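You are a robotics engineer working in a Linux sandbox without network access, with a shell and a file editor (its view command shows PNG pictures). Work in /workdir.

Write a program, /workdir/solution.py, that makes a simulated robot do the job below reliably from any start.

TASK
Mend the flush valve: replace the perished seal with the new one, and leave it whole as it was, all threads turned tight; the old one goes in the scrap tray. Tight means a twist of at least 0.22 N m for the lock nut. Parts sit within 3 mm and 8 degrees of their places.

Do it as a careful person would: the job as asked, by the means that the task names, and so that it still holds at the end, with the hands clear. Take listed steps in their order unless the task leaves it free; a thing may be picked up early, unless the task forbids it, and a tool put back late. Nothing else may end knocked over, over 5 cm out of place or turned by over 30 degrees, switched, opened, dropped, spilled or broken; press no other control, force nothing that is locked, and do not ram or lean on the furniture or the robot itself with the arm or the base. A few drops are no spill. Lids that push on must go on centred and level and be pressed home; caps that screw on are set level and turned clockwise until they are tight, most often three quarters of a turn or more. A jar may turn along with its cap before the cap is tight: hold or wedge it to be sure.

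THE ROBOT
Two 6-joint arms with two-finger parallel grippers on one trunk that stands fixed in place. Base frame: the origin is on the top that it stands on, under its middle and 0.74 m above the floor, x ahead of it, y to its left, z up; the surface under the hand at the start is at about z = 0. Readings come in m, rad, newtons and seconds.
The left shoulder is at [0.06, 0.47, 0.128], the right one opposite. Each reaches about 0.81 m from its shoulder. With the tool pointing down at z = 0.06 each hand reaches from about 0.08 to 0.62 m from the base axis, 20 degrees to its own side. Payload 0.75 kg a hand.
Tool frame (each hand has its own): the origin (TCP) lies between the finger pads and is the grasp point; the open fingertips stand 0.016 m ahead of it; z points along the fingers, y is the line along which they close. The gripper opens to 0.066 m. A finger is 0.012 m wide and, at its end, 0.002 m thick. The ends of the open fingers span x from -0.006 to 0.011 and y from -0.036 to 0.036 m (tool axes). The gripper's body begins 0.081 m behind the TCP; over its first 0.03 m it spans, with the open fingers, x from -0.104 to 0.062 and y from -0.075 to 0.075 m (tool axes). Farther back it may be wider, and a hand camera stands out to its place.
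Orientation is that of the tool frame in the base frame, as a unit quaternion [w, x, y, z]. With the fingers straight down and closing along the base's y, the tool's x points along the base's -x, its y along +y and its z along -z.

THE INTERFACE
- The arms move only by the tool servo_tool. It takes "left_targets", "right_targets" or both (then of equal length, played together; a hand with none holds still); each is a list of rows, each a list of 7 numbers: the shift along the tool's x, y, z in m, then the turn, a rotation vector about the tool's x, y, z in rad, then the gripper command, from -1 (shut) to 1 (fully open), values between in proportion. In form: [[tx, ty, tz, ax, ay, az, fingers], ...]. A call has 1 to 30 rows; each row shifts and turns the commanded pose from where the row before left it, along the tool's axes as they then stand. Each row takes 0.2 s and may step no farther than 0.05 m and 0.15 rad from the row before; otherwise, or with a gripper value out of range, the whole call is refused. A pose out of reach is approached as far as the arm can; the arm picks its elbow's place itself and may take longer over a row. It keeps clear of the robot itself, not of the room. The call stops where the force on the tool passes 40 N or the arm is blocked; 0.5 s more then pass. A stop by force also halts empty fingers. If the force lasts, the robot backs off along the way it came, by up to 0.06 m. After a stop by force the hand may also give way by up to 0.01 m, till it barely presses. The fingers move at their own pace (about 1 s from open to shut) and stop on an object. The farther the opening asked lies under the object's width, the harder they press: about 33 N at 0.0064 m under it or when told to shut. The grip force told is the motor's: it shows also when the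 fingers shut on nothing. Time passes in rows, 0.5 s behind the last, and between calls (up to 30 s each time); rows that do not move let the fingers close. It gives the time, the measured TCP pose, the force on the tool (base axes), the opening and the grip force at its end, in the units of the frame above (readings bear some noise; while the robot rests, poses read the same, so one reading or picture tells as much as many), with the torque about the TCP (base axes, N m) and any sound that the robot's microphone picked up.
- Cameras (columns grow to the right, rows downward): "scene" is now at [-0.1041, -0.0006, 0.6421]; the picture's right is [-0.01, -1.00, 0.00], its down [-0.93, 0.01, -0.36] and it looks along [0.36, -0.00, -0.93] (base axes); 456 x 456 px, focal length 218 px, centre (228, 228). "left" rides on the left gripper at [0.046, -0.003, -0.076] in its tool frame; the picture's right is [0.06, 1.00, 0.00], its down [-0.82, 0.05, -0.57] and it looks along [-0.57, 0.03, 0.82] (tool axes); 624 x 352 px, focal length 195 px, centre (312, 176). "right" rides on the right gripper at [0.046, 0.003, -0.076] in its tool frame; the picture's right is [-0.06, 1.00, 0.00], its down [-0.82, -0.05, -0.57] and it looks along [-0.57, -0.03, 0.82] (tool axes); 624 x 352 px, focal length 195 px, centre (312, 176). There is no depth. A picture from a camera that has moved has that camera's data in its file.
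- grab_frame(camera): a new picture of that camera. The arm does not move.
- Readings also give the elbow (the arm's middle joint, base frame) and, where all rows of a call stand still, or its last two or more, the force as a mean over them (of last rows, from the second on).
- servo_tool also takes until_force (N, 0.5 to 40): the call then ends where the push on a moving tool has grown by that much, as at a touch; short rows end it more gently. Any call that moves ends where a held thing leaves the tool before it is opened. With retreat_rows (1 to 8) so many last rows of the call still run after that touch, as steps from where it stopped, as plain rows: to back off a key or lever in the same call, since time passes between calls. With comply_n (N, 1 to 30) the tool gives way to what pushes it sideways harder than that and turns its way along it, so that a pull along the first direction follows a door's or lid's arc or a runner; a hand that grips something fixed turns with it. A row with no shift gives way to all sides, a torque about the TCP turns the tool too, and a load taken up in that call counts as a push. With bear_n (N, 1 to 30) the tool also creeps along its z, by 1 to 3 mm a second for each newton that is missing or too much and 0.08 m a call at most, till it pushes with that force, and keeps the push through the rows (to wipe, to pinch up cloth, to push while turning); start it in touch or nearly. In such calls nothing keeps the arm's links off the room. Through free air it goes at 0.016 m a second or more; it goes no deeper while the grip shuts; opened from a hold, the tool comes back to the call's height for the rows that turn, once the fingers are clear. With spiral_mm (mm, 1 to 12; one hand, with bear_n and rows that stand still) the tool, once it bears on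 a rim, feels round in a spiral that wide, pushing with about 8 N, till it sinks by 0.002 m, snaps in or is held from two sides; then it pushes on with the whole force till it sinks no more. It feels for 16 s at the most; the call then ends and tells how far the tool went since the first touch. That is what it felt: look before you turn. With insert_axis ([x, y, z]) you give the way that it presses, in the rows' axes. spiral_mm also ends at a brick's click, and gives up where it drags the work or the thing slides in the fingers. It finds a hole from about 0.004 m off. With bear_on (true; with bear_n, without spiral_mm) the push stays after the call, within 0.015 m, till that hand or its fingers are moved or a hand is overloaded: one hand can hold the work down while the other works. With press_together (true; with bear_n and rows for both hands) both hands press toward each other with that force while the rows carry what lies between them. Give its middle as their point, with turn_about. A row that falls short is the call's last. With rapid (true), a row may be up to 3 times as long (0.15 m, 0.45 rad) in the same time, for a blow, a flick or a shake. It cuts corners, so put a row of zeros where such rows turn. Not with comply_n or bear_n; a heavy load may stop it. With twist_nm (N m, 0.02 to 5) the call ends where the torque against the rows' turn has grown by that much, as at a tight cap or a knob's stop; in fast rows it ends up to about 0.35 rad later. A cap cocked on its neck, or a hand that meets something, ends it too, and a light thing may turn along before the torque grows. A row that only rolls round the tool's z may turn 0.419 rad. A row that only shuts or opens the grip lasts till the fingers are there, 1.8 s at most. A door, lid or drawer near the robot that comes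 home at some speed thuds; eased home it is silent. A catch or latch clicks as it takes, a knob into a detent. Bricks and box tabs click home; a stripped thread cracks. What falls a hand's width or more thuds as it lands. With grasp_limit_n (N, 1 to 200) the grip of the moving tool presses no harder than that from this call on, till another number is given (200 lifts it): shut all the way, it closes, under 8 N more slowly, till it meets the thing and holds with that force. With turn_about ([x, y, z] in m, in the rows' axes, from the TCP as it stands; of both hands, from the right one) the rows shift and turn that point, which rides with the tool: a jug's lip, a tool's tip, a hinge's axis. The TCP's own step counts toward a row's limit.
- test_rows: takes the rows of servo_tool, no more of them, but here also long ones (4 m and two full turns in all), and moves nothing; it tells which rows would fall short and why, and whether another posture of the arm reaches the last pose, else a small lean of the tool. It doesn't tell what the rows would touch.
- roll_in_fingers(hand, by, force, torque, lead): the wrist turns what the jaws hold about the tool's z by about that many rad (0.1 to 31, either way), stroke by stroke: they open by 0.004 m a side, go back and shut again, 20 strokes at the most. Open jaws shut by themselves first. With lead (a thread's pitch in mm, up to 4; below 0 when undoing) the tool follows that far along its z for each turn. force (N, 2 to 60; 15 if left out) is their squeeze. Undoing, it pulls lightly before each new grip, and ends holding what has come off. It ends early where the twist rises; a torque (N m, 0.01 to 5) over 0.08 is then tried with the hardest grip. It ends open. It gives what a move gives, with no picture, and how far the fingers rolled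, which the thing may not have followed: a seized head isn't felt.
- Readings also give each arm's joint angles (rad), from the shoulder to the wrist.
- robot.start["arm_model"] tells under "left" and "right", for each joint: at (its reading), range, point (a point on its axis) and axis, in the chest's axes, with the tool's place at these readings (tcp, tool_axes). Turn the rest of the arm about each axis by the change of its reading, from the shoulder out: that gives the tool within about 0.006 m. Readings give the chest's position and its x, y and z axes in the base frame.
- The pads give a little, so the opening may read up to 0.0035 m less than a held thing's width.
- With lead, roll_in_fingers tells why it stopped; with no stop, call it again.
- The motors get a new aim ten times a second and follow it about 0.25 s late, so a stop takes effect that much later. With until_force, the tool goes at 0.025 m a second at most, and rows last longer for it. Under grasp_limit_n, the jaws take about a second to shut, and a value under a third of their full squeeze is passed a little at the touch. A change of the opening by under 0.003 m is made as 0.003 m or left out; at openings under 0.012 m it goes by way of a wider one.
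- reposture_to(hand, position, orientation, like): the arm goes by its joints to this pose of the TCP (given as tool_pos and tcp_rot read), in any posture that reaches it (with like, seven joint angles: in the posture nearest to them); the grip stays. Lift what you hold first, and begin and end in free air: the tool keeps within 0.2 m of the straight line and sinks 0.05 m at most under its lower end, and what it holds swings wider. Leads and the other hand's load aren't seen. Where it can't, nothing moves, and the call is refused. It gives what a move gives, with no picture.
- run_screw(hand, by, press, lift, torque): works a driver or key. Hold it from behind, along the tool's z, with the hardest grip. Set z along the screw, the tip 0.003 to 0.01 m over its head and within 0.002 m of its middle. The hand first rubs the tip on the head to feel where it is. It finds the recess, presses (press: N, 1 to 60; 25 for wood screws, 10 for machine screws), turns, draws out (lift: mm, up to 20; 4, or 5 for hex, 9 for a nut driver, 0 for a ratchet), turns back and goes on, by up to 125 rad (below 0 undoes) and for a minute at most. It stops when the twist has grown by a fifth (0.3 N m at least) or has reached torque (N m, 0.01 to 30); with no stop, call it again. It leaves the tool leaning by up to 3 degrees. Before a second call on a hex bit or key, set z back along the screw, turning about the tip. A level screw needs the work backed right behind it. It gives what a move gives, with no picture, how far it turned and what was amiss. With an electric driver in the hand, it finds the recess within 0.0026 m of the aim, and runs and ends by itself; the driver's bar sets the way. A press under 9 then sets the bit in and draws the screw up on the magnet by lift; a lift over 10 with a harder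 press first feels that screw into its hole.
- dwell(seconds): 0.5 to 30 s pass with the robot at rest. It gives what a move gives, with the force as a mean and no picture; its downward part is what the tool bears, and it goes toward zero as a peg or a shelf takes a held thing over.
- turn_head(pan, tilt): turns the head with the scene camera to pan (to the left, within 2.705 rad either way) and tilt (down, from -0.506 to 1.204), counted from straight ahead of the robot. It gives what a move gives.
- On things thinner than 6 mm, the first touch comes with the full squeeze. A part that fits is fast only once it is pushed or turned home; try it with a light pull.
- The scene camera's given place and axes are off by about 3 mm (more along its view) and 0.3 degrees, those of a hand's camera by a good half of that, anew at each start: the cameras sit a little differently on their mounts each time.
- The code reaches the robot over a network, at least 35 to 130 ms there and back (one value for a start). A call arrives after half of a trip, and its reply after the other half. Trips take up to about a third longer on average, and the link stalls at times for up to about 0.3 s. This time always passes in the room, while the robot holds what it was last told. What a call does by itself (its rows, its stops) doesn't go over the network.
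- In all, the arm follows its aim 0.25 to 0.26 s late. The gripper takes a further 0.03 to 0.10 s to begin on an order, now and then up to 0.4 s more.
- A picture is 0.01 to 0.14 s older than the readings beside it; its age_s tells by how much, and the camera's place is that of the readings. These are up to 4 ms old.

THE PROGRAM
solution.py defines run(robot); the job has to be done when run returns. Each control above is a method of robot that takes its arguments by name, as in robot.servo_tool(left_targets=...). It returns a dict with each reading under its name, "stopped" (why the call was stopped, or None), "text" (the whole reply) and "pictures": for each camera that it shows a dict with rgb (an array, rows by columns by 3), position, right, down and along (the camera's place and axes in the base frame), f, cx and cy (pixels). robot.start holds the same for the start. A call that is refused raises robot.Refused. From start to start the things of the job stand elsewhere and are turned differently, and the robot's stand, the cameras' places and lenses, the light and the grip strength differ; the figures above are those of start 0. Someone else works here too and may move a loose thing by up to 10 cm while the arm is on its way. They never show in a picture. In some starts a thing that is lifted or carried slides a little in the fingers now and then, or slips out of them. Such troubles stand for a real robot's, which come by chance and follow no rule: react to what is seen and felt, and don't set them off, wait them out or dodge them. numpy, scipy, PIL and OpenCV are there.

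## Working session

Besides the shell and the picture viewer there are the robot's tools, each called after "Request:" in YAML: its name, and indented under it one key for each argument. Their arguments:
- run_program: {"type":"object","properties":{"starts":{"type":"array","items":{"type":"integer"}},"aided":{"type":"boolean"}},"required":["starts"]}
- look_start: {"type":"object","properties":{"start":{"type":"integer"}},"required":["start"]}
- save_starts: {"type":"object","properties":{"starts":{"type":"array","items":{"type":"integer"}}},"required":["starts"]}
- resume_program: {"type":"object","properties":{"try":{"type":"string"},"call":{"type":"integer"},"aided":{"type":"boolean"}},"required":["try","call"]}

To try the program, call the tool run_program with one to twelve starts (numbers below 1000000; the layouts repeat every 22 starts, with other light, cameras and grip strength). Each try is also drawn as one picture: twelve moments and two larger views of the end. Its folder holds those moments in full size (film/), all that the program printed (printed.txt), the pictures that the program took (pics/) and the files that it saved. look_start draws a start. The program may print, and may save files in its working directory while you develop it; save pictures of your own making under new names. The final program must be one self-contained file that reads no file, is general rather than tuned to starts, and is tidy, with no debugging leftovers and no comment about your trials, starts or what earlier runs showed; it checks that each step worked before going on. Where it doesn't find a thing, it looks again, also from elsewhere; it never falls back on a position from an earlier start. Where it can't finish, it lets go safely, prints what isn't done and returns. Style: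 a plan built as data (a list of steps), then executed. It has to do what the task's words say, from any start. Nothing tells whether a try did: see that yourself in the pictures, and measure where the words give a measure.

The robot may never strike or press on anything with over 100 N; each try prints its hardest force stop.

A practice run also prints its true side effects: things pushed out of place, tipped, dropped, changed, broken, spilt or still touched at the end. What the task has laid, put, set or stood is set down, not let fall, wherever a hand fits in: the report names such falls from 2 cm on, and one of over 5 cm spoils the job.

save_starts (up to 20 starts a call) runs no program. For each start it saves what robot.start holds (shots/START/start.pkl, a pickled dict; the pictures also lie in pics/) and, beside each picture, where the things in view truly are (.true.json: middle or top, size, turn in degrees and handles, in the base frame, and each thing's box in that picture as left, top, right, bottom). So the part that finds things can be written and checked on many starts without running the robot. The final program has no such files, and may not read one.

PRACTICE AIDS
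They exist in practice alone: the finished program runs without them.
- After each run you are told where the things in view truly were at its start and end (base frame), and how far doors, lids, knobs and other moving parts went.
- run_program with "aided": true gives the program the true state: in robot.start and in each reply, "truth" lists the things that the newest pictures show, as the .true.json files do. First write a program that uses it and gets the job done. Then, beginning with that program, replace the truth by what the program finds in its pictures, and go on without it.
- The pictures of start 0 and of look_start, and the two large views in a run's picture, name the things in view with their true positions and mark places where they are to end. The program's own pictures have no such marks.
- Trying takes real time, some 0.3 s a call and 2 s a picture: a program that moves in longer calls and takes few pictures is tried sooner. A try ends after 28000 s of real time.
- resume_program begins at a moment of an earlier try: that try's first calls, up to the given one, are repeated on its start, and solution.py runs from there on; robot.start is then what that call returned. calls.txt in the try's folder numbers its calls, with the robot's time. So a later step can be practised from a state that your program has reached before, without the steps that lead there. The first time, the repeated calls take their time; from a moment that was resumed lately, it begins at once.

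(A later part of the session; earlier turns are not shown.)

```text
[623 850s]   move* [  28.2 -153.9  187.5] miss [-0.   0.   2.9] F [1.2 1.9 5.9] foot 172.5
[625 862s] STOPPED stopped in row 7 (right hand): the torque grew by the amount asked; the commanded pose is now the measured one
[625 862s]   roll 5.782 {'pace': 0.1, 'twist_nm': 0.15} got 3.570 F [-2.2 -1.4 -0.3] T [ -6. -14. -45.] w 0.0298
[628 -1s]   sight stand True ov0.95 sh0.67 su3 n476 moved [0.2 1.2 0.3] [  29.5 -153.3   -0.9] y-0 t0.4 T(36 -153 0 y90 t0)
[628 -1s]   gauge nut True ov0.99 sh0.53 su3 n87 z 172.6 -> 173.6 T(36 -153 173 y-105 t0)
[629 865s]   move [  28.4 -151.3  190.7] miss [ 0.4 -0.6 -1.3] F [ 0.  -6.2 -3. ] 
[629 865s]   settle 1 calls [ 0.3 -2.1 -0.9] -> [ 0.4 -0.6 -1.3] lean [-2.9 -0.9 20.7]
[630 866s]   take nut w 0.0301 gf 32.5 F [ 0.  -2.5  1.6] T [ -3. -13.  -6.]
[631 867s]   move* [  28.2 -151.3  187.9] miss [ 0.  -0.1  1.4] F [-0.5  2.9  9.1] foot 172.1
[632 868s]   roll 0.020 {} got 0.000 F [1.2 2.5 6.5] T [-28.  12.  31.] w 0.0301
[633 868s]   roll 0.020 {} got 0.008 F [1.4 0.5 4.1] T [ 0.  3. 54.] w 0.0301
[634 869s]   roll 0.020 {} got 0.020 F [0.8 5.  4.9] T [-12. -10.  63.] w 0.0301
[637 873s]   move [  28.  -153.3  232.1] miss [ 0.3 -0.4 -1. ] F [ 1.5 -6.1 -3.3] 
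[638 -1s]   sight stand True ov0.95 sh0.72 su1 n539 moved [ 0.4 -0.3 -0.4] [  29.9 -153.6   -1.2] y-0 t0.4 T(36 -153 0 y90 t0)
[638 -1s]   gauge nut True ov0.92 sh0.58 su2 n88 z 173.6 -> 172.7 T(36 -153 173 y-105 t0)
[639 878s]   move [ 299.9 -422.9  320. ] miss [ 8.   4.3 -4.3] F [-4.3 -0.4 -5.1] 
The valve has its new seal and its nut is tight; the old seal is in the scrap tray.
[639 878s] END real 3560

start 16: the program ran to its end; ended at 613 s after 458 calls; force stops 0; side effects: none; picture: runs/013_start16/film.png
truly, at the start (base frame, m): new seal middle [0.171, -0.062, 0.026], turned 89.0 degrees; valve cage middle [0.035, -0.15, 0.074], turned 90.0 degrees; half-flush float middle [0.035, -0.15, 0.126], turned 90.0 degrees; valve head middle [0.035, -0.15, 0.163], turned 90.0 degrees; lock nut middle [0.035, -0.15, 0.18], turned 90.0 degrees; scrap tray top [0.095, 0.199, 0.003], turned 94.0 degrees; filter mat middle [0.23, -0.57, 0.008], turned 93.0 degrees
truly, at the end (base frame, m): valve cage middle [0.035, -0.151, 0.074], turned 88.0 degrees; half-flush float middle [0.035, -0.149, 0.126], turned 87.0 degrees; valve head middle [0.035, -0.15, 0.163], turned -171.0 degrees; lock nut middle [0.035, -0.15, 0.18], turned -65.0 degrees; perished seal middle [0.095, 0.201, 0.005], turned 125.0 degrees; scrap tray top [0.095, 0.199, 0.003], turned 94.0 degrees; filter mat middle [0.23, -0.57, 0.008], turned 93.0 degrees; scrap tray middle [0.095, 0.199, 0.014], turned 94.0 degrees
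1. ] -> [ 0.4 -0.2 -1. ] lean [ 1.8  0.  -0.1]
[431 567s]   take nut w 0.03 gf 32.8 F [-0.4  1.3 -1.3] T [ -6. -35.  -4.]
[432 568s]   move* [  32.6 -146.9  189.4] miss [ 0.  -0.1  2.5] F [0.5 4.8 6.6] foot 174.9
[433 570s]   roll 1.802 {'twist_nm': 0.2} got 1.801 F [1.  2.4 1.3] T [-28.  21.   8.] w 0.03
[435 579s]   roll 3.965 {'pace': 0.1, 'twist_nm': 0.15} got 3.961 F [0.  0.4 3.5] T [-19.  -9.  17.] w 0.0299
[438 -1s]   sight stand True ov0.93 sh0.52 su1 n487 moved [-0.5  0.5  0.1] [  31.3 -145.2    0.8] y-0 t0.6 T(35 -150 0 y90 t0)
[438 -1s]   gauge nut True ov0.84 sh0.47 su25 n87 z 173.0 -> 172.7 T(35 -150 174 y120 t0)
[439 584s]   move [  32.6 -146.2  191.6] miss [-0.4 -0.4  0.8] F [ 0.3 -6.1 -2.4] 
[439 584s]   settle 1 calls [ 0.4 -1.9 -1.7] -> [-0.4 -0.4  0.8] lean [-0.5  1.8  6.6]
[440 586s]   take nut w 0.03 gf 33.3 F [ 0.8 -5.2  0.7] T [18. -6. 16.]
[441 586s]   move* [  32.6 -146.6  189.2] miss [-0.   0.1  2.6] F [0.3 4.3 7.9] foot 173.7
[443 597s] STOPPED stopped in row 3 (right hand): the torque grew by the amount asked; the commanded pose is now the measured one
[443 597s]   roll 5.778 {'pace': 0.1, 'twist_nm': 0.15} got 3.227 F [-1.8 -2.5 -1.1] T [  9. -12. -47.] w 0.0299
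[446 -1s]   sight stand True ov0.92 sh0.56 su3 n501 moved [ 0.9 -0.5  0.1] [  32.2 -145.7    0.9] y0 t0.4 T(35 -150 0 y90 t0)
[446 -1s]   gauge nut True ov0.86 sh0.43 su1 n87 z 172.1 -> 172.3 T(35 -150 173 y-64 t0)
[447 600s]   settle 1 calls [-0.3 -1.7  0. ] -> [-0.4 -0.2  0. ] lean [ 7.5 -3.1 14. ]
[448 601s]   take nut w 0.0302 gf 33.1 F [-0.5 -1.   0.5] T [ 8. -7. -4.]
[449 602s]   move* [  33.6 -144.1  189.2] miss [-0.   0.4  2.4] F [-1.5  2.1  8.8] foot 173.6
[450 602s]   roll 0.020 {} got 0.000 F [1.3 0.7 8. ] T [-23.  26.  17.] w 0.0302
[451 603s]   roll 0.020 {} got 0.011 F [ 0.8 -0.2  6.4] T [-19.  11.  45.] w 0.0302
[452 604s]   roll 0.020 {} got 0.017 F [ 1.4 -0.1  5.4] T [-18.  16.  48.] w 0.0302
[453 605s]   roll 0.020 {} got 0.018 F [2.  0.2 5.2] T [-16.  18.  51.] w 0.0302
[456 608s]   move [  33.4 -146.5  233.9] miss [-0.6 -0.  -1.2] F [ 0.2 -5.  -2.5] 
[457 -1s]   sight stand True ov0.90 sh0.55 su1 n542 moved [-0.1  0.1 -0.6] [  32.1 -145.6    0.5] y0 t0.3 T(35 -150 0 y90 t0)
[457 -1s]   gauge nut True ov0.86 sh0.46 su5 n87 z 172.3 -> 171.9 T(35 -150 173 y-65 t0)
[458 613s]   move [ 299.8 -423.1  320. ] miss [ 8.7  4.3 -5.4] F [-5.   0.  -4.5] 
The valve has its new seal and its nut is tight; the old seal is in the scrap tray.
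[458 613s] END real 2740

start 20: the program ran to its end; ended at 535 s after 422 calls; force stops 1, the hardest at 40 N; side effects: none; picture: runs/013_start20/film.png
truly, at the start (base frame, m): new seal middle [0.11, 0.129, 0.026], turned 122.0 degrees; valve cage middle [0.135, -0.1, 0.074], turned 90.0 degrees; half-flush float middle [0.135, -0.1, 0.126], turned 90.0 degrees; valve head middle [0.135, -0.1, 0.163], turned 90.0 degrees; lock nut middle [0.135, -0.1, 0.18], turned 90.0 degrees; scrap tray top [0.207, 0.271, 0.003], turned 92.0 degrees; flush valve stand middle [0.135, -0.1, 0.094], turned 90.0 degrees; seal peg middle [0.11, 0.129, 0.018], turned 122.0 degrees; scrap tray middle [0.207, 0.271, 0.014], turned 92.0 degrees; spare peg middle [0.02, 0.32, 0.018], turned 90.0 degrees
truly, at the end (base frame, m): new seal middle [0.27, -0.023, 0.002], turned 136.0 degrees; lift tube middle [0.271, -0.333, 0.05], turned 45.0 degrees; valve cage middle [0.38, -0.231, 0.04], turned 49.0 degrees; half-flush float middle [0.273, -0.156, 0.012], turned 59.0 degrees; valve head middle [0.001, -0.247, 0.01], turned 59.0 degrees; lock nut middle [0.208, -0.284, 0.007], turned 96.0 degrees; perished seal middle [0.205, 0.274, 0.005], turned 138.0 degrees; scrap tray top [0.207, 0.274, 0.003], turned 92.0 degrees; filter mat middle [0.33, -0.52, 0.008], turned 93.0 degrees; scrap tray middle [0.207, 0.274, 0.014], turned 92.0 degrees; spare peg middle [0.02, 0.32, 0.018], turned 90.0 degrees
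 [144.4 -99.5  63. ] miss [3.4 0.2 7.1] F [ 1.1 -3.3 17.2] foot 66.5
[405 509s]   move* [ 147.1 -100.7   63. ] miss [0.9 1.4 6.7] F [ 1.3 -0.2 16.3] foot 66.1
[406 511s]   move* [145.2 -98.2  63. ] miss [ 2.3 -1.5  6.3] F [-1.4 -7.  16. ] foot 65.7
[407 512s]   move* [ 144.3 -101.3   63.1] miss [3.4 1.2 6.2] F [ 4.9  1.2 15.2] foot 65.7
[408 514s]   move* [146.6 -99.6  63. ] miss [ 1.3 -0.1  6.2] F [ 3.5 -1.4 16.3] foot 65.6
While trying to put on the new seal: the new seal does not go down the rod.
[408 514s] RECOVER new seal snapshot 104
[410 516s]   move [147.  -99.9  88.7] miss [ 0.7 -1.3 -3. ] F [-0.1  0.3 -5.1] foot 81.9
[411 -1s]   load new seal ov0.62 sh0.56 su1 n85 grip [ 0.5 -0.2  8.6] [55.9 -4.2] [140.2 -99.2  81.9] y20 t17.4 T(135 -102 75 y142 t15)
[411 -1s]   sight stand True ov0.99 sh0.70 su3 n138 moved [ 0.8 -1.2 -0.1] [140.4 -98.9  -0.6] y-0 t0.3 T(135 -101 0 y90 t0)
[412 518s]   move [ 147.4 -100.6  125.2] miss [-0.3 -0.5 -5.5] F [  1.2   4.4 -10.3] foot 116.0
While trying to put on the new seal: the new seal sticks on the rod.
[414 520s]   move [ 147.4 -100.5  140.3] miss [-0.2 -0.5  3.5] F [ 0.4  0.7 -4.8] foot 140.1
[415 -1s]   load new seal ov0.73 sh0.56 su1 n85 grip [ 1.8 -0.3  7. ] [55.4 -4. ] [140.3 -99.3 142. ] y20 t15.2 T(135 -102 133 y142 t15)
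[415 -1s]   sight stand True ov0.95 sh0.76 su2 n292 moved [-0.1 -0.3 -0.4] [140.4 -99.2  -0.6] y-0 t0.3 T(135 -101 0 y90 t0)
[416 523s]   move [ 146.5 -100.4  183.5] miss [-1.7 -0.2  1.1] F [ 0.  -1.3 -4.4] foot 182.8
[417 -1s]   load new seal ov1.00 sh0.98 su3 n84 grip [ 1.  -0.3  7.5] [55.3 -4.2] [138.1 -98.8 181.9] y20 t15.0 T(133 -102 173 y142 t15)
[417 -1s]   sight stand True ov1.00 sh0.77 su1 n298 moved [ 0.2  0.1 -0.1] [140.5 -99.   -0.6] y-0 t0.3 T(135 -101 0 y90 t0)
[418 524s]   move [ 146.5 -100.2  212.1] miss [ 1.1 -0.7  0.4] F [-0.1  0.6 -4.3] foot 209.7
[419 -1s]   load new seal ov0.96 sh0.91 su5 n85 grip [ 0.8 -0.3  7.8] [55.2 -4.1] [140.6 -99.1 209.3] y20 t14.3 T(136 -102 200 y142 t15)
[420 528s] STOPPED stopped in row 14 (right hand): the force on the tool passed its limit at 40 N (the readings are from after the stop); the commanded pose is now the measured one
[420 528s]   move [281.2 -22.8  23.5] miss [ 0.7 -0.6 55.4] F [-0.1  0.   0.5] foot 77.5
[422 535s]   move [ 299.8 -422.9  320. ] miss [-0.1 -6.   0.4] F [3.7 0.9 4.4] 
Not done: put on the new seal; put on the tube; put on the cage; put on the float; put on the head; screw the nut on tight.
[422 535s] END real 2205
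```

```bash
cd /workdir; for d in runs/013_*; do echo "== $d"; grep -nE "While|EASED|SOUND|Not done|Trace|search.*False|left the tool" $d/printed.txt | cut -c1-200 | head -30; done; ls runs/013_start20
```

```text
== runs/013_start11
247:While trying to put on the new seal: the new seal does not go down the rod.
286:While trying to put on the new seal: the new seal does not go down the rod.
== runs/013_start13
137:[141 181s] EASED right 0.0464 0.3
== runs/013_start14
318:[305 -1s]   search head False  T(254 -285 0 y121 t0)
== runs/013_start15
12:[5 -1s]   search stand False  T(35 -150 0 y90 t0)
17:[11 -1s]   search stand False  T(35 -150 0 y90 t0)
22:[17 -1s]   search stand False  T(35 -150 0 y90 t0)
287:While trying to put on the new seal: the new seal does not go down the rod.
324:While trying to put on the new seal: the new seal does not go down the rod.
366:While trying to put on the new seal: the new seal does not go down the rod.
428:While trying to put on the new seal: the new seal does not go down the rod.
== runs/013_start16
22:While trying to unscrew the nut and take it off: the fingers missed the nut.
339:[331 -1s]   search head False  T(258 -283 0 y116 t0)
== runs/013_start2
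184:While trying to put the old seal in the scrap tray: something is in the way of the old seal.
192:While trying to put the old seal in the scrap tray: something is in the way of the old seal.
209:While trying to put the old seal in the scrap tray: the old seal is not where it was.
213:[220 -1s]   search old seal False  T(274 -34 0 y59 t0)
214:[222 -1s]   search old seal False  T(274 -34 0 y59 t0)
215:[224 -1s]   search old seal False  T(274 -34 0 y59 t0)
220:[229 -1s]   search old seal False  T(274 -34 0 y59 t0)
222:[232 -1s]   search old seal False  T(274 -34 0 y59 t0)
223:[234 -1s]   search old seal False  T(274 -34 0 y59 t0)
224:[236 -1s]   search old seal False  T(274 -34 0 y59 t0)
226:[239 -1s]   search old seal False  T(274 -34 0 y59 t0)
240:While trying to put the old seal in the scrap tray: the fingers missed the old seal.
244:[260 -1s]   search old seal False  T(260 -27 0 y64 t0)
245:[262 -1s]   search old seal False  T(260 -27 0 y64 t0)
246:[264 -1s]   search old seal False  T(260 -27 0 y64 t0)
248:[267 -1s]   search old seal False  T(260 -27 0 y64 t0)
== runs/013_start20
260:While trying to put on the new seal: the new seal does not go down the rod.
302:While trying to put on the new seal: the new seal does not go down the rod.
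345:While trying to put on the new seal: the new seal does not go down the rod.
387:While trying to put on the new seal: the new seal does not go down the rod.
432:While trying to put on the new seal: the new seal does not go down the rod.
438:While trying to put on the new seal: the new seal sticks on the rod.
450:Not done: put on the new seal; put on the tube; put on the cage; put on the float; put on the head; screw the nut on tight.
== runs/013_start4
== runs/013_start5
== runs/013_start6
22:While trying to unscrew the nut and take it off: the fingers missed the nut.
437:[439 557s] STOPPED stopped in row 1 (right hand): the held thing left the tool; the commanded pose is now the measured one
494:While trying to screw the nut on tight: the nut does not get tight.
509:While trying to screw the nut on tight: the fingers missed the nut.
== runs/013_start8
123:[124 172s] STOPPED stopped in row 2 (right hand): the held thing left the tool; the commanded pose is now the measured one
124:While trying to take off the cage: the cage slipped out of the fingers.
197:While trying to put the old seal in the scrap tray: something is in the way of the old seal.
205:While trying to put the old seal in the scrap tray: something is in the way of the old seal.
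266:[257 -1s]   search tube False  T(205 -458 0 y81 t0)
268:[260 -1s]   search tube False  T(205 -458 0 y81 t0)
269:[262 -1s]   search tube False  T(205 -458 0 y81 t0)
270:[264 -1s]   search tube False  T(205 -458 0 y81 t0)
== runs/013_start9
calls.txt
film
film.png
pics
printed.txt
rec.pkl
solution.py
```

View /workdir/runs/013_start20/film.png

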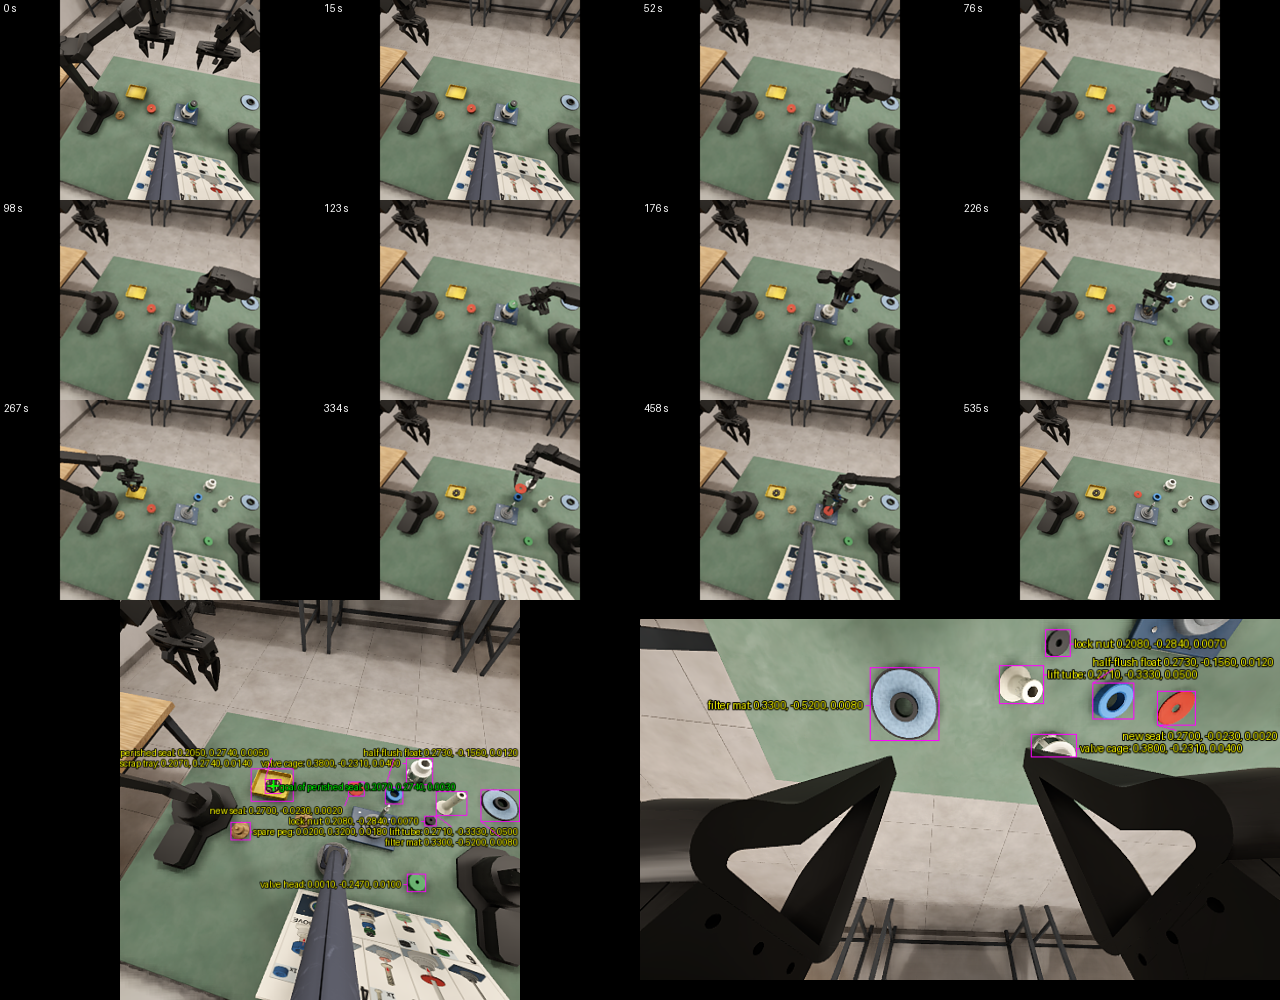

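```bash
cd /workdir && sed -n '212,275p' runs/013_start20/printed.txt | cut -c1-200
```

```text
[213 268s]   move [214.6 271.9  43.6] miss [ 0.6 -2.  -0. ] F [-0.6 -0.7  3.5] foot 25.0
[214 -1s]   load old seal ov0.95 sh0.83 su3 n93 grip [ 5.3 -0.1 18.5] [ 2.3 -0.2] [209.4 269.7  25.3] y49 t0.6 T(206 269 24 y138 t2)
[215 269s]   move [214.8 272.   25.3] miss [ 0.3  0.8 -0.6] F [-0.8 -1.5  1.9] foot 6.4
[216 270s]   move* [214.8 272.   19.8] miss [-0.5  0.6  0.8] F [-2.8  4.2  8.9] foot 2.4
[218 272s]   move [214.3 271.3  54.8] miss [0.2 1.  0.5] F [-0.3 -0.2 -3.7] 
[219 -1s]   sight old seal True ov1.00 sh0.93 su2 n104 moved [-0.3  2.4 -0.6] [208.  274.3   2.9] y49 t0.1 T(205 274 3 y138 t0)
[220 277s]   move [299.8 423.1 320. ] miss [ 1.9  2.2 -3.3] F [-4.4  0.6 -5.7] 
[220 277s] STEP 9 put on the new seal real 1328 offsets [ -1.6  -1.5   5.1  22.6 -31.5  48.2]
[222 285s]   move [117.8 124.3  75.5] miss [-12.1   0.1  -6.3] F [ -2.3 -12.2  -0.4] 
[223 -1s]   sight new seal True ov1.00 sh0.95 su1 n105 moved [ 2.2  1.7 -0.5] [113.6 130.5  24.3] y0 t0.0 T(110 129 24 y122 t0)
[224 287s]   move [119.8 126.1  75.5] miss [5.9 1.7 1.3] F [-2.9 -8.7  0.6] 
[225 -1s]   sight new seal True ov0.95 sh0.91 su4 n104 moved [0.3 0.2 0.5] [113.8 130.6  24.3] y-0 t0.0 T(110 129 24 y122 t0)
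[226 288s]   move [120.  126.2  55.5] miss [-1.7  0.1 -2.2] F [1.  0.6 3.5] 
[227 -1s]   sight new seal True ov0.90 sh0.83 su2 n105 moved [-0.2 -0.3 -0.2] [113.7 130.5  24.3] y-1 t0.1 T(110 129 24 y122 t0)
[228 289s]   move [119.9 126.1  30.5] miss [ 2.  -1.  -0.5] F [0.4 1.4 2.1] 
[229 -1s]   sight new seal True ov0.82 sh0.74 su2 n101 moved [0.4 0.1 0.3] [113.8 130.5  24.3] y-1 t0.1 T(110 129 24 y122 t0)
[230 290s]   move [120.  126.1  30.5] miss [-1.4 -0.5  0.2] F [ -2.6 -11.4   2. ] 
[231 290s]   settle 2 calls [ 1.6 -1.1 -0.8] -> [-0.8 -0.5 -0.1] lean [ 0.3 -0.2  1.3]
[232 291s]   take new seal w 0.0563 gf 27.4 F [ 0.3 -0.5  0.8] T [ 0. 12. -1.]
[233 293s]   move [119.2 125.7  60.3] miss [-0.6 -0.8 -7.2] F [ 1.1  2.3 -4.6] foot 47.1
[234 -1s]   load new seal ov1.00 sh0.95 su1 n88 grip [ 1.1 -0.2  9. ] [37.7  0.1] [112.9 128.6  47.2] y-1 t1.1 T(109 128 47 y123 t1)
[235 297s]   move [ 219.  -114.9  215.4] miss [ 0.7 -1.2  2. ] F [5.4 7.7 0.4] foot 211.5
[236 -1s]   load new seal ov1.00 sh1.00 su5 n89 grip [ 0.6 -0.2  9.3] [36.3  0.2] [ 213.2 -114.7  210.9] y22 t2.3 T(209 -117 211 y145 t1)
[236 -1s]   sight stand True ov0.96 sh0.65 su1 n103 moved [-0.3  0.2  0.1] [139.8 -98.1  -0.6] y0 t0.2 T(135 -100 0 y90 t0)
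[237 298s]   move [145.3 -98.8 216.2] miss [-4.   0.4  2.7] F [5.2 6.9 1.2] foot 212.0
[238 300s]   move [145.3 -98.8 199.2] miss [1.4 0.7 1. ] F [0.4 1.3 1.1] foot 193.4
[239 -1s]   load new seal ov0.98 sh0.97 su1 n89 grip [ 0.9 -0.2  9.1] [37.4  0.1] [140.4 -96.9 193.8] y23 t2.0 T(136 -99 192 y146 t3)
[240 300s]   move [145.4 -99.  197.9] miss [0.2 0.6 0.4] F [4.2 6.6 1.9] foot 191.8
[240 300s]   settle 1 calls [1.3 0.8 2.4] -> [0.2 0.6 0.4] lean [-3.  -1.1  0.5]
[241 302s]   move* [145.5 -99.  186.4] miss [-1.   0.2 -1.2] F [0.3 0.8 1.9] foot 178.7
[242 304s] STOPPED stopped in row 8 (right hand): the force on the tool changed by as much as was asked; the commanded pose now lies on the row's line, as far along as the tool got
[242 304s]   move* [145.6 -99.  149.6] miss [ 0.  -0.2 18.3] F [-2.  -2.2 -0.6] foot 161.6
[243 -1s]   load new seal ov0.53 sh0.48 su1 n87 grip [0.2 0.1 8.8] [51.5 -2.1] [140.  -97.6 161.3] y25 t24.4 T(134 -100 146 y143 t26)
[244 306s]   move* [144.9 -99.4 159.8] miss [1.3 0.  8.1] F [ 6.  -2.1 15.8] foot 161.4
[245 307s]   move* [145.4 -99.5 159.8] miss [1.  0.2 8.3] F [ 4.6 -1.5 16.3] foot 161.5
[246 308s]   move* [143.2 -98.9 159.8] miss [ 3.1 -0.7  7.7] F [ 5.1 -5.5 16.9] foot 160.9
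[247 310s]   move* [ 143.  -100.6  159.7] miss [3.1 1.  7.4] F [ 5.5 -0.4 15.1] foot 160.7
[248 312s]   move* [143.1 -99.2 159.7] miss [ 3.  -0.6  8.2] F [ 6.  -3.1 17.2] foot 161.5
[249 313s]   move* [ 140.9 -100.   159.6] miss [5.4 0.  8.1] F [ 6.9 -0.9 16.7] foot 161.4
[250 315s]   move* [ 143.  -100.1  159.6] miss [3.1 0.1 7.7] F [ 5.6 -1.4 16.3] foot 161.0
[251 316s]   move* [139.7 -98.8 159.5] miss [ 6.5 -1.4  7.9] F [ 7.7 -2.9 16.1] foot 161.2
[252 318s]   move* [ 140.  -101.9  159.5] miss [5.7 1.7 7.4] F [ 6.7 -0.4 14.9] foot 160.7
[253 320s]   move* [140.8 -99.4 159.5] miss [ 5.2 -1.1  7.9] F [ 7.1 -3.6 16.5] foot 161.1
[254 322s]   move* [ 137.3 -100.9  159.4] miss [8.3 0.5 8. ] F [ 8.4 -3.4 16.5] foot 161.2
[255 323s]   move* [ 139.7 -102.3  159.4] miss [6.4 1.7 8.4] F [ 6.5 -1.1 15.6] foot 161.6
[256 325s]   move* [ 137.4 -100.   159.3] miss [ 8.2 -0.8  8.2] F [ 7.6 -4.4 15.4] foot 161.5
[257 327s]   move* [ 136.1 -103.4  159.3] miss [9.6 2.  7.7] F [ 8.7 -1.1 13.9] foot 160.9
[258 328s]   move* [ 138.  -101.9  159.2] miss [7.1 0.3 8. ] F [ 7.6 -1.7 15. ] foot 161.3
While trying to put on the new seal: the new seal does not go down the rod.
[258 328s] RECOVER new seal snapshot 100
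[260 331s]   move [ 144.2 -101.8  186.7] miss [ 0.2 -0.6 -2. ] F [ 0.   0.8 -4.4] foot 178.7
[261 -1s]   load new seal ov0.90 sh0.86 su2 n86 grip [ 1.4 -0.3  7.7] [51.3 -2.3] [138.9 -99.  180.1] y7 t24.0 T(134 -101 165 y129 t24)
[261 -1s]   sight stand True ov1.00 sh0.75 su1 n109 moved [-0.4 -0.5  0.2] [139.5 -98.4  -0.6] y0 t0.2 T(135 -100 0 y90 t0)
[262 332s]   move [ 144.3 -101.5  213.9] miss [ 0.1 -1.   0.3] F [ 0.4  0.1 -4.2] foot 209.7
[263 -1s]   load new seal ov0.98 sh0.93 su3 n86 grip [ 0.5 -0.2  8.3] [50.7 -2.3] [139.2 -98.9 208.7] y8 t23.2 T(133 -101 194 y130 t24)
[264 334s]   move [ 219.6 -115.   212.9] miss [ 3.  -0.5  0.3] F [-6.  -5.3 -1.8] foot 209.7
[265 -1s]   load new seal ov0.98 sh0.95 su2 n86 grip [ 0.5 -0.2  8.3] [50.8 -2.4] [ 215.1 -114.1  209.7] y22 t0.8 T(210 -117 210 y146 t1)
[265 -1s]   sight stand True ov0.98 sh0.74 su1 n164 moved [0.3 0.3 0.1] [139.7 -98.3  -0.6] y0 t0.2 T(135 -100 0 y90 t0)
[266 336s]   move [146.5 -99.1 212.9] miss [-3.5 -1.5 -3.3] F [ 5.3  6.2 -1. ] foot 206.2
[267 337s]   move [146.5 -99.1 195.9] miss [1.  1.3 0.8] F [0.5 1.2 2.5] foot 193.3
[268 -1s]   load new seal ov0.99 sh0.97 su3 n86 grip [ 0.6 -0.2  8.3] [50.8 -2.4] [140.  -96.6 193.3] y23 t0.7 T(135 -99 194 y147 t1)
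[269 338s]   move [146.5 -99.1 194.8] miss [ 0.4  0.8 -0.5] F [4.2 5.8 0.4] foot 191.0
[270 339s]   settle 2 calls [1.  1.3 1.9] -> [-0.3 -0.7  0.4] lean [-2.   6.1  5.5]
[271 340s]   move* [146.5 -99.1 183.3] miss [1.  1.7 1.3] F [1.2 0.5 2.9] foot 181.3
```

```bash
cd /workdir && sed -n '200,234p;287,310p' runs/013_start11/printed.txt | cut -c1-200
```

```text
[196 263s]   move [128.5 201.5  43.5] miss [0.9 2.4 1.7] F [ 0.2 -1.3  2.7] foot 26.6
[197 -1s]   load old seal ov1.00 sh0.91 su2 n92 grip [ 3.8 -0.1 18.4] [0.9 0.3] [125.4 203.6  26.8] y39 t0.5 T(123 201 26 y128 t3)
[198 264s]   move [128.6 201.5  25.3] miss [-0.3 -0.8 -1.2] F [-1.3 -1.2  3.3] foot 5.8
[199 265s]   move* [128.6 201.5  19.8] miss [-0.3 -0.8  1.2] F [-0.3 -1.1 12.1] foot 2.7
[201 267s]   move [129.5 200.3  55.5] miss [-0.   0.1  0.1] F [-0.5  0.2 -3.5] 
[202 -1s]   sight old seal True ov1.00 sh1.00 su5 n104 moved [-0.5  3.3 -0.2] [123.9 202.6   3. ] y38 t0.2 T(122 202 3 y128 t0)
[203 273s]   move [300.  422.9 320. ] miss [-0.9 -3.   2.7] F [-5.  -0.1 -5.6] 
[203 273s] STEP 9 put on the new seal real 1303 offsets [ -8.    1.    5.   18.6   2.5 -11.2]
[204 279s]   move [114.8  28.9  75.5] miss [ 3.6 -3.3 -9. ] F [-3.  -9.9 -0.3] 
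[205 -1s]   sight new seal True ov0.90 sh0.83 su1 n104 moved [0.2 4.8 0.1] [107.5  34.3  24.3] y0 t0.0 T(107 32 24 y116 t0)
[206 280s]   move [115.   33.6  75.5] miss [ 2.4 -0.5 -0.3] F [ -4.  -11.   -0.6] 
[207 -1s]   sight new seal True ov0.92 sh0.91 su5 n105 moved [ 0.4 -0.3 -0.1] [107.6  34.2  24.3] y-0 t0.0 T(107 32 24 y116 t0)
[208 281s]   move [115.2  33.5  55.5] miss [-0.2  0.7  2.1] F [1.4 1.2 3.2] 
[209 -1s]   sight new seal True ov0.90 sh0.85 su8 n105 moved [-0.4  0.5  0.3] [107.5  34.5  24.3] y0 t0.0 T(107 32 24 y116 t0)
[210 282s]   move [115.   33.8  30.5] miss [ 1.4 -0.3  0.8] F [1.2 1.6 2.3] 
[211 -1s]   sight new seal True ov0.91 sh0.84 su12 n103 moved [ 0.6 -0.4 -0.5] [107.7  34.3  24.3] y-0 t0.1 T(107 32 24 y116 t0)
[211 -1s]   settle 0 calls [0.7 0.1 1.3] -> [0.7 0.1 1.3] lean [ 1.  -3.8 -8.2]
[212 283s]   take new seal w 0.0568 gf 28.9 F [ 0.  -2.   2.5] T [-12.  -6.   0.]
[213 284s]   move [115.7  33.7  61. ] miss [-0.5 -0.3 -4.7] F [ 0.3  0.1 -4. ] foot 49.7
[214 -1s]   load new seal ov1.00 sh0.92 su1 n88 grip [ 1.4  0.2 10.4] [37.5 -0.1] [107.1  34.4  49.6] y-0 t1.5 T(106 32 49 y116 t1)
[215 288s]   move [ 117.7 -141.3  216.6] miss [-2.8  1.4  2.7] F [3.1 7.7 1.5] foot 212.3
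[216 -1s]   load new seal ov1.00 sh0.99 su4 n88 grip [ 1.1  0.3 10.8] [36.4  0. ] [ 107.  -140.2  211.8] y10 t1.4 T(107 -143 212 y126 t1)
[216 -1s]   sight stand True ov0.99 sh0.66 su1 n104 moved [-0.4  0.1  0.1] [  35.4 -147.6   -0.3] y-0 t0.2 T(35 -150 0 y90 t0)
[217 289s]   move [  42.6 -147.   217.2] miss [-0.1  0.4 -2.4] F [2.8 6.7 0.1] foot 207.2
[218 290s]   move [  42.6 -147.   200.3] miss [0.1 0.3 2.2] F [-0.5  0.6  2.3] foot 194.8
[219 -1s]   load new seal ov1.00 sh0.98 su2 n88 grip [ 1.3  0.2 10.7] [37.  0.] [  34.9 -147.   194.9] y10 t1.0 T(35 -150 193 y126 t3)
[220 291s]   move [  42.7 -146.9  199.2] miss [-0.1  0.1  1.1] F [0.3 0.4 3.6] foot 192.8
[220 291s]   settle 1 calls [0.  0.3 3.2] -> [-0.1  0.1  1.1] lean [-0.3 -0.4 -2.4]
[221 292s]   move* [  42.7 -147.   187.7] miss [-0.2 -0.8 -0.8] F [-0.4  0.8  2.4] foot 179.4
[222 294s] STOPPED stopped in row 8 (right hand): the force on the tool changed by as much as was asked; the commanded pose now lies on the row's line, as far along as the tool got
[222 294s]   move* [  42.8 -147.   151.6] miss [ 0.8 -1.1 15.9] F [ 0.   3.9 -7.7] foot 160.1
[223 -1s]   load new seal ov0.82 sh0.79 su0 n88 grip [ 1.9  0.3 10.1] [38.6 -0. ] [  35.6 -148.5  160.9] y10 t2.4 T(35 -151 160 y126 t1)
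[224 296s]   move* [  43.  -147.   159.6] miss [-0.3 -0.9  5.7] F [1.8 0.6 2. ] foot 158.7
[225 298s]   move* [  44.2 -146.6  159.7] miss [ 0.  -0.8  5.2] F [-0.6  3.4  2.9] foot 158.2
[226 299s]   move* [  42.  -145.6  159.8] miss [-1.  -0.6 15.2] F [ 5.6 -0.4 18.7] foot 168.3
[273 360s] RECOVER new seal snapshot 101
[275 362s]   move [  42.8 -148.7  123.2] miss [ 0.4 -0.2  5.1] F [ 0.2  1.4 -5.7] foot 120.8
[276 -1s]   load new seal ov0.81 sh0.70 su0 n90 grip [ 1.2  0.2 10.5] [33.8 -2.8] [  35.9 -147.9  120.8] y6 t9.8 T(35 -151 115 y122 t9)
[276 -1s]   sight stand True ov0.99 sh0.71 su0 n184 moved [-0.3  0.2 -0.2] [  35.4 -147.7   -0.4] y-0 t0.2 T(35 -150 0 y90 t0)
[277 364s]   move [  42.4 -148.6  168.1] miss [0.5 0.4 1.1] F [ 0.4 -1.  -4.4] foot 161.7
[278 -1s]   load new seal ov0.88 sh0.84 su0 n90 grip [ 1.   0.1 10.7] [33.3 -2.8] [  35.6 -147.1  161.4] y6 t9.9 T(35 -150 156 y122 t9)
[278 -1s]   sight stand True ov1.00 sh0.75 su2 n87 moved [ 0.1  0.3 -0.1] [  35.5 -147.5   -0.4] y-0 t0.2 T(35 -150 0 y90 t0)
[279 366s]   move [  42.3 -148.2  209. ] miss [-0.2 -1.  -0. ] F [ 0.  -0.1 -4.7] foot 201.1
[280 -1s]   load new seal ov1.00 sh1.00 su6 n89 grip [ 1.4  0.4 10.5] [35.9 -2.2] [  34.6 -148.   201.6] y5 t9.4 T(34 -151 196 y122 t10)
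[280 -1s]   sight stand True ov1.00 sh0.75 su1 n70 moved [ 0.1 -0.1  0.1] [  35.5 -147.5   -0.4] y-0 t0.2 T(35 -150 0 y90 t0)
[281 367s]   move [  42.6 -148.5  216.9] miss [-0.3  0.1  0.3] F [-0.1 -0.3 -3.5] foot 209.9
[282 -1s]   load new seal ov1.00 sh0.98 su6 n90 grip [ 1.4  0.4 10.5] [35.8 -2.3] [  34.8 -147.2  209.9] y6 t9.4 T(34 -150 204 y122 t10)
[283 369s]   move [ 117.5 -141.   216.9] miss [ 1.   0.8 -1.5] F [-4.6 -6.  -2.8] foot 208.1
[284 -1s]   load new seal ov1.00 sh1.00 su4 n90 grip [ 1.4  0.3 10.5] [35.5 -2.4] [ 110.8 -140.7  208.1] y9 t0.5 T(110 -143 207 y126 t3)
[284 -1s]   sight stand True ov0.99 sh0.72 su0 n154 moved [ 0.2 -0.1  0. ] [  35.5 -147.6   -0.4] y-0 t0.1 T(35 -150 0 y90 t0)
[285 370s]   move [  42.7 -146.7  217. ] miss [-0.3 -0.3 -1.5] F [2.5 7.4 2. ] foot 208.1
[286 371s]   move [  42.7 -146.8  200. ] miss [0.4 0.6 2.3] F [-0.3  1.4  2.9] foot 194.9
[287 -1s]   load new seal ov1.00 sh0.99 su5 n89 grip [ 1.4  0.3 10.5] [35.8 -2.3] [  35.6 -146.7  195. ] y10 t0.8 T(35 -149 192 y126 t4)
[288 372s]   move [  42.7 -146.8  199. ] miss [-0.   0.4  0. ] F [2.4 3.3 1.8] foot 191.7
[288 372s]   settle 1 calls [0.4 0.6 3.3] -> [-0.   0.4  0.1] lean [-2.5  0.1 -2.4]
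[289 373s]   move* [  42.7 -146.8  187.5] miss [-0.2  0.4  1.2] F [1.  0.2 2.9] foot 181.3
[290 376s]   move* [  42.8 -146.9  153.3] miss [-0.2  0.1  0.3] F [-0.5  1.1  3.5] foot 146.2
[291 378s]   move* [  42.8 -146.9  118.2] miss [-0.2 -0.6  0.3] F [0.3 2.2 3.2] foot 111.1
[292 380s]   move* [  42.9 -147.    83.1] miss [ 0.4 -0.2 -0. ] F [0.1 1.3 2.6] foot 75.7
```

```bash
cd /workdir && sed -n '234,286p' runs/013_start11/printed.txt | cut -c1-170; sed -n '310,325p' runs/013_start11/printed.txt | cut -c1-170
```

```text
[226 299s]   move* [  42.  -145.6  159.8] miss [-1.  -0.6 15.2] F [ 5.6 -0.4 18.7] foot 168.3
[227 301s]   move* [  43.5 -147.7  159.8] miss [-2.3  1.9 15.8] F [ 1.   2.4 18.4] foot 169.0
[228 302s]   move* [  45.  -147.   159.7] miss [-1.  -0.9  6.8] F [-1.3  2.4  3.2] foot 159.8
[229 304s]   move* [  42.8 -147.4  159.8] miss [ 0.1 -0.6  7.8] F [2.1 1.8 4.3] foot 160.7
[230 305s]   move* [  45.5 -147.   159.9] miss [-1.4 -1.3  6.8] F [-1.3  1.8  3.8] foot 159.8
[231 307s]   move* [  42.1 -145.1  159.9] miss [ 0.6 -2.1  6.2] F [2.3 1.7 3.8] foot 159.2
[232 308s]   move* [  43.  -148.1  160. ] miss [ 0.5 -0.2  7.3] F [-1.   1.8  3.7] foot 160.3
[233 310s]   move* [  43.7 -144.9  160.1] miss [-0.5 -1.3  7.2] F [0.9 0.2 2.8] foot 160.2
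[234 311s]   move* [  40.5 -146.7  160.2] miss [-0.6 -0.3 15.3] F [ 6.2 -2.4 20. ] foot 168.3
[235 313s]   move* [  44.7 -148.   160.2] miss [-0.9 -0.3  6.7] F [-1.   1.8  3.2] foot 159.7
[236 314s]   move* [  42.5 -145.   160.3] miss [-0.3 -2.1  5.6] F [1.3 0.7 5.4] foot 158.6
[237 316s]   move* [  41.8 -148.2  160.3] miss [ 1.1 -0.6  6.1] F [1.4 2.  3.7] foot 159.0
[238 318s]   move* [  44.  -145.8  160.4] miss [-0.6 -2.1  5.6] F [-0.5  1.2  3.9] foot 158.6
While trying to put on the new seal: the new seal does not go down the rod.
[238 318s] RECOVER new seal snapshot 100
[240 320s]   move [  42.1 -147.4  185.6] miss [ 0.8 -2.9  5.2] F [-0.2  0.5 -4.1] foot 183.4
[241 -1s]   load new seal ov0.97 sh0.95 su6 n90 grip [ 1.1  0.2 10.9] [36.  -0.3] [  36.1 -150.3  182.3] y8 t6.0 T(35 -153 178 y124 t9)
[241 -1s]   sight stand True ov1.00 sh0.65 su1 n35 moved [ 0.3 -0.8 -0.2] [  35.6 -148.    -0.3] y0 t0.2 T(35 -150 0 y90 t0)
[242 321s]   move [  42.  -147.7  218.2] miss [-1.4  0.2  1.8] F [ 1.2  0.1 -4.3] foot 211.4
[243 -1s]   load new seal ov0.98 sh0.97 su3 n88 grip [ 1.2  0.3 10.8] [36.5  0. ] [  33.7 -147.5  211.6] y8 t6.7 T(33 -151 206 y124 t9)
[244 323s]   move [ 117.7 -141.7  217.2] miss [ 0.6 -0.   1. ] F [-4.4 -6.6 -2.7] foot 210.7
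[245 -1s]   load new seal ov1.00 sh1.00 su5 n88 grip [ 1.1  0.3 10.8] [36.1 -0. ] [ 110.5 -142.   210.6] y9 t0.9 T(110 -144 210 y126 t2)
[245 -1s]   sight stand True ov0.98 sh0.67 su2 n118 moved [ 0.1  0.2 -0.2] [  35.6 -147.9   -0.4] y-0 t0.2 T(35 -150 0 y90 t0)
[246 325s]   move [  42.9 -147.3  217.3] miss [-1.1  1.3 -0.9] F [3.4 7.1 1.1] foot 208.6
[247 326s]   move [  42.8 -147.3  200.4] miss [ 1.2 -0.3  0.4] F [-1.   0.5  2.8] foot 193.0
[248 -1s]   load new seal ov1.00 sh0.99 su2 n88 grip [ 1.4  0.3 10.7] [37.1  0. ] [  36.3 -147.9  193.3] y10 t1.8 T(36 -150 192 y126 t3)
[250 327s]   move [  42.9 -147.2  199.1] miss [-0.6  0.4  0.8] F [2.  2.6 1. ] foot 192.4
[250 327s]   settle 2 calls [ 1.1 -0.3  1.6] -> [-0.6  0.5  0.8] lean [2.9 0.1 0.6]
[251 329s]   move* [  42.9 -147.3  187.6] miss [ 0.5 -0.8 -0.4] F [-0.3  0.3  3. ] foot 179.8
[252 331s] STOPPED stopped in row 8 (right hand): the force on the tool changed by as much as was asked; the commanded pose now lies on the row's line, as far along as th
[252 331s]   move* [  43.  -147.3  151.9] miss [ 0.  -0.6 17.5] F [-1.1  3.1 -6.2] foot 162.0
[253 -1s]   load new seal ov0.82 sh0.79 su3 n89 grip [2.2 0.4 9.7] [38.9 -0.4] [  35.2 -148.1  163.2] y10 t3.5 T(35 -151 161 y126 t3)
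[254 332s]   move* [  43.2 -147.5  161.5] miss [ 0.  -0.3  4.3] F [0.9 1.7 3.3] foot 159.6
[255 334s]   move* [  43.2 -147.6  130.4] miss [0.3 0.3 4.9] F [0.  1.4 2.6] foot 129.1
[256 -1s]   load new seal ov0.81 sh0.72 su6 n90 grip [ 1.2  0.3 10.5] [33.8 -1.2] [  36.  -147.4  127.8] y10 t3.8 T(36 -150 127 y126 t4)
[257 337s]   move* [  43.  -147.7   99.9] miss [0.5 0.  5.3] F [0.7 1.4 2.7] foot 97.8
[258 -1s]   load new seal ov0.71 sh0.58 su2 n89 grip [ 1.3  0.2 10.6] [33.8 -2.8] [  35.9 -147.8   97.8] y10 t5.0 T(35 -151 97 y126 t4)
[259 338s]   move* [  43.  -147.6   97.4] miss [-0.9 -0.3  5.9] F [ 1.2 -0.1  3.1] foot 95.8
[260 340s]   move* [  44.7 -147.4   97.4] miss [-0.7  0.3  6.2] F [-1.4  1.3  3.4] foot 96.1
[261 341s]   move* [  42.8 -146.9   97.3] miss [-0.3 -0.5  5.5] F [ 0.9 -0.2  2.8] foot 95.4
[262 343s]   move* [  43.6 -148.7   97.4] miss [0.2 0.4 6.7] F [-0.8  2.1  4.3] foot 96.6
[263 344s]   move* [  43.9 -146.9   97.4] miss [-0.1 -0.7  5.8] F [-0.3  2.   3.8] foot 95.7
[264 346s]   move* [  42.  -147.7   97.4] miss [0.8 0.3 5.5] F [1.7 1.4 2.6] foot 95.4
[265 348s]   move* [  44.8 -147.9   97.4] miss [-1.1  0.5  7. ] F [-2.   0.7  4. ] foot 96.9
[266 349s]   move* [  41.8 -146.6   97.4] miss [ 0.6 -0.4  6.3] F [0.9 0.3 3. ] foot 96.2
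[267 351s]   move* [  43.1 -150.1   97.4] miss [0.7 1.9 7.7] F [-1.5  1.6  4.5] foot 97.7
[268 352s]   move* [  43.9 -147.3   97.4] miss [-0.2 -0.2  7.2] F [-0.8 -0.2  4. ] foot 97.1
[269 354s]   move* [  40.7 -148.9   97.4] miss [1.5 1.1 7. ] F [2.3 1.6 4.3] foot 96.8
[270 355s]   move* [  44.  -150.2   97.4] miss [-0.3  1.6  6.3] F [-1.   1.7  4.3] foot 96.3
[271 357s]   move* [  42.1 -147.5   97.4] miss [ 0.5 -0.3  5.5] F [0.6 0.4 2.9] foot 95.4
[272 358s]   move* [  41.5 -150.9   97.5] miss [1.2 1.9 7.1] F [1.  2.3 4.4] foot 97.0
[273 360s]   move* [  44.1 -149.1   97.5] miss [0.  0.1 6.1] F [-1.1  1.2  3.7] foot 96.0
While trying to put on the new seal: the new seal does not go down the rod.
[292 380s]   move* [  42.9 -147.    83.1] miss [ 0.4 -0.2 -0. ] F [0.1 1.3 2.6] foot 75.7
[293 382s]   move* [  43.  -147.    61.3] miss [ 0.2 -1.2  1.7] F [ 2.5 -0.8  8.2] foot 55.6
[295 384s]   move [  43.1 -147.6   83. ] miss [-0.  -0.2 -1.2] F [ 0.3 -0.6 -4.7] 
[296 -1s]   sight stand True ov0.96 sh0.84 su0 n395 moved [-0.3 -0.2  0.2] [  35.4 -147.7   -0.4] y-0 t0.1 T(35 -150 0 y90 t0)
[296 -1s]   gauge new seal True ov0.89 sh0.81 su4 n81 z 55.6 -> 56.1 T(35 -151 56 y126 t0)
[296 -1s] STEP 10 put on the tube real 1682 offsets [ -8.    1.6   4.3  18.9   2.7 -12. ]
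[297 390s]   move [ 295.  -432.1  134. ] miss [-2.6  0.7 -4. ] F [0.4 1.3 3.5] 
[298 -1s]   sight tube True ov0.91 sh0.76 su0 n161 moved [-0.2  0.3 -0.2] [ 294.9 -431.9   -0.1] y-8 t0.1 T(295 -433 0 y81 t0)
[299 391s]   move [ 294.9 -431.9  113.9] miss [-0.7  1.1  0.4] F [-0.6 -1.5  3.1] 
[300 -1s]   sight tube True ov0.93 sh0.74 su3 n161 moved [ 0.3 -0.1  0.3] [ 295. -432.   -0.] y-8 t0.1 T(295 -433 0 y81 t0)
[301 392s]   move [ 295. -432.   89.] miss [ 0.1  0.7 -0. ] F [0.3 0.2 3.1] 
[302 -1s]   sight tube True ov0.94 sh0.72 su1 n160 moved [-0.2  0.2  0.2] [ 294.9 -431.9   -0. ] y-8 t0.1 T(295 -433 0 y81 t0)
[302 -1s]   settle 0 calls [ 0.4  0.5 -0.2] -> [ 0.4  0.5 -0.2] lean [ 4.9 -0.3  0.6]
[303 393s]   take tube w 0.0254 gf 27.7 F [0.4 0.2 5.4] T [12. 12.  9.]
[304 394s]   move [ 295.6 -431.3  118. ] miss [-1.   0.7  0.7] F [-0.4  1.  -5.1] foot 30.7
[305 -1s]   load tube ov0.96 sh0.83 su0 n130 grip [ 0.8 -0.3 88.4] [-0.4  0.4] [ 294.5 -430.2   30.4] y-9 t0.1 T(294 -431 30 y81 t0)
```

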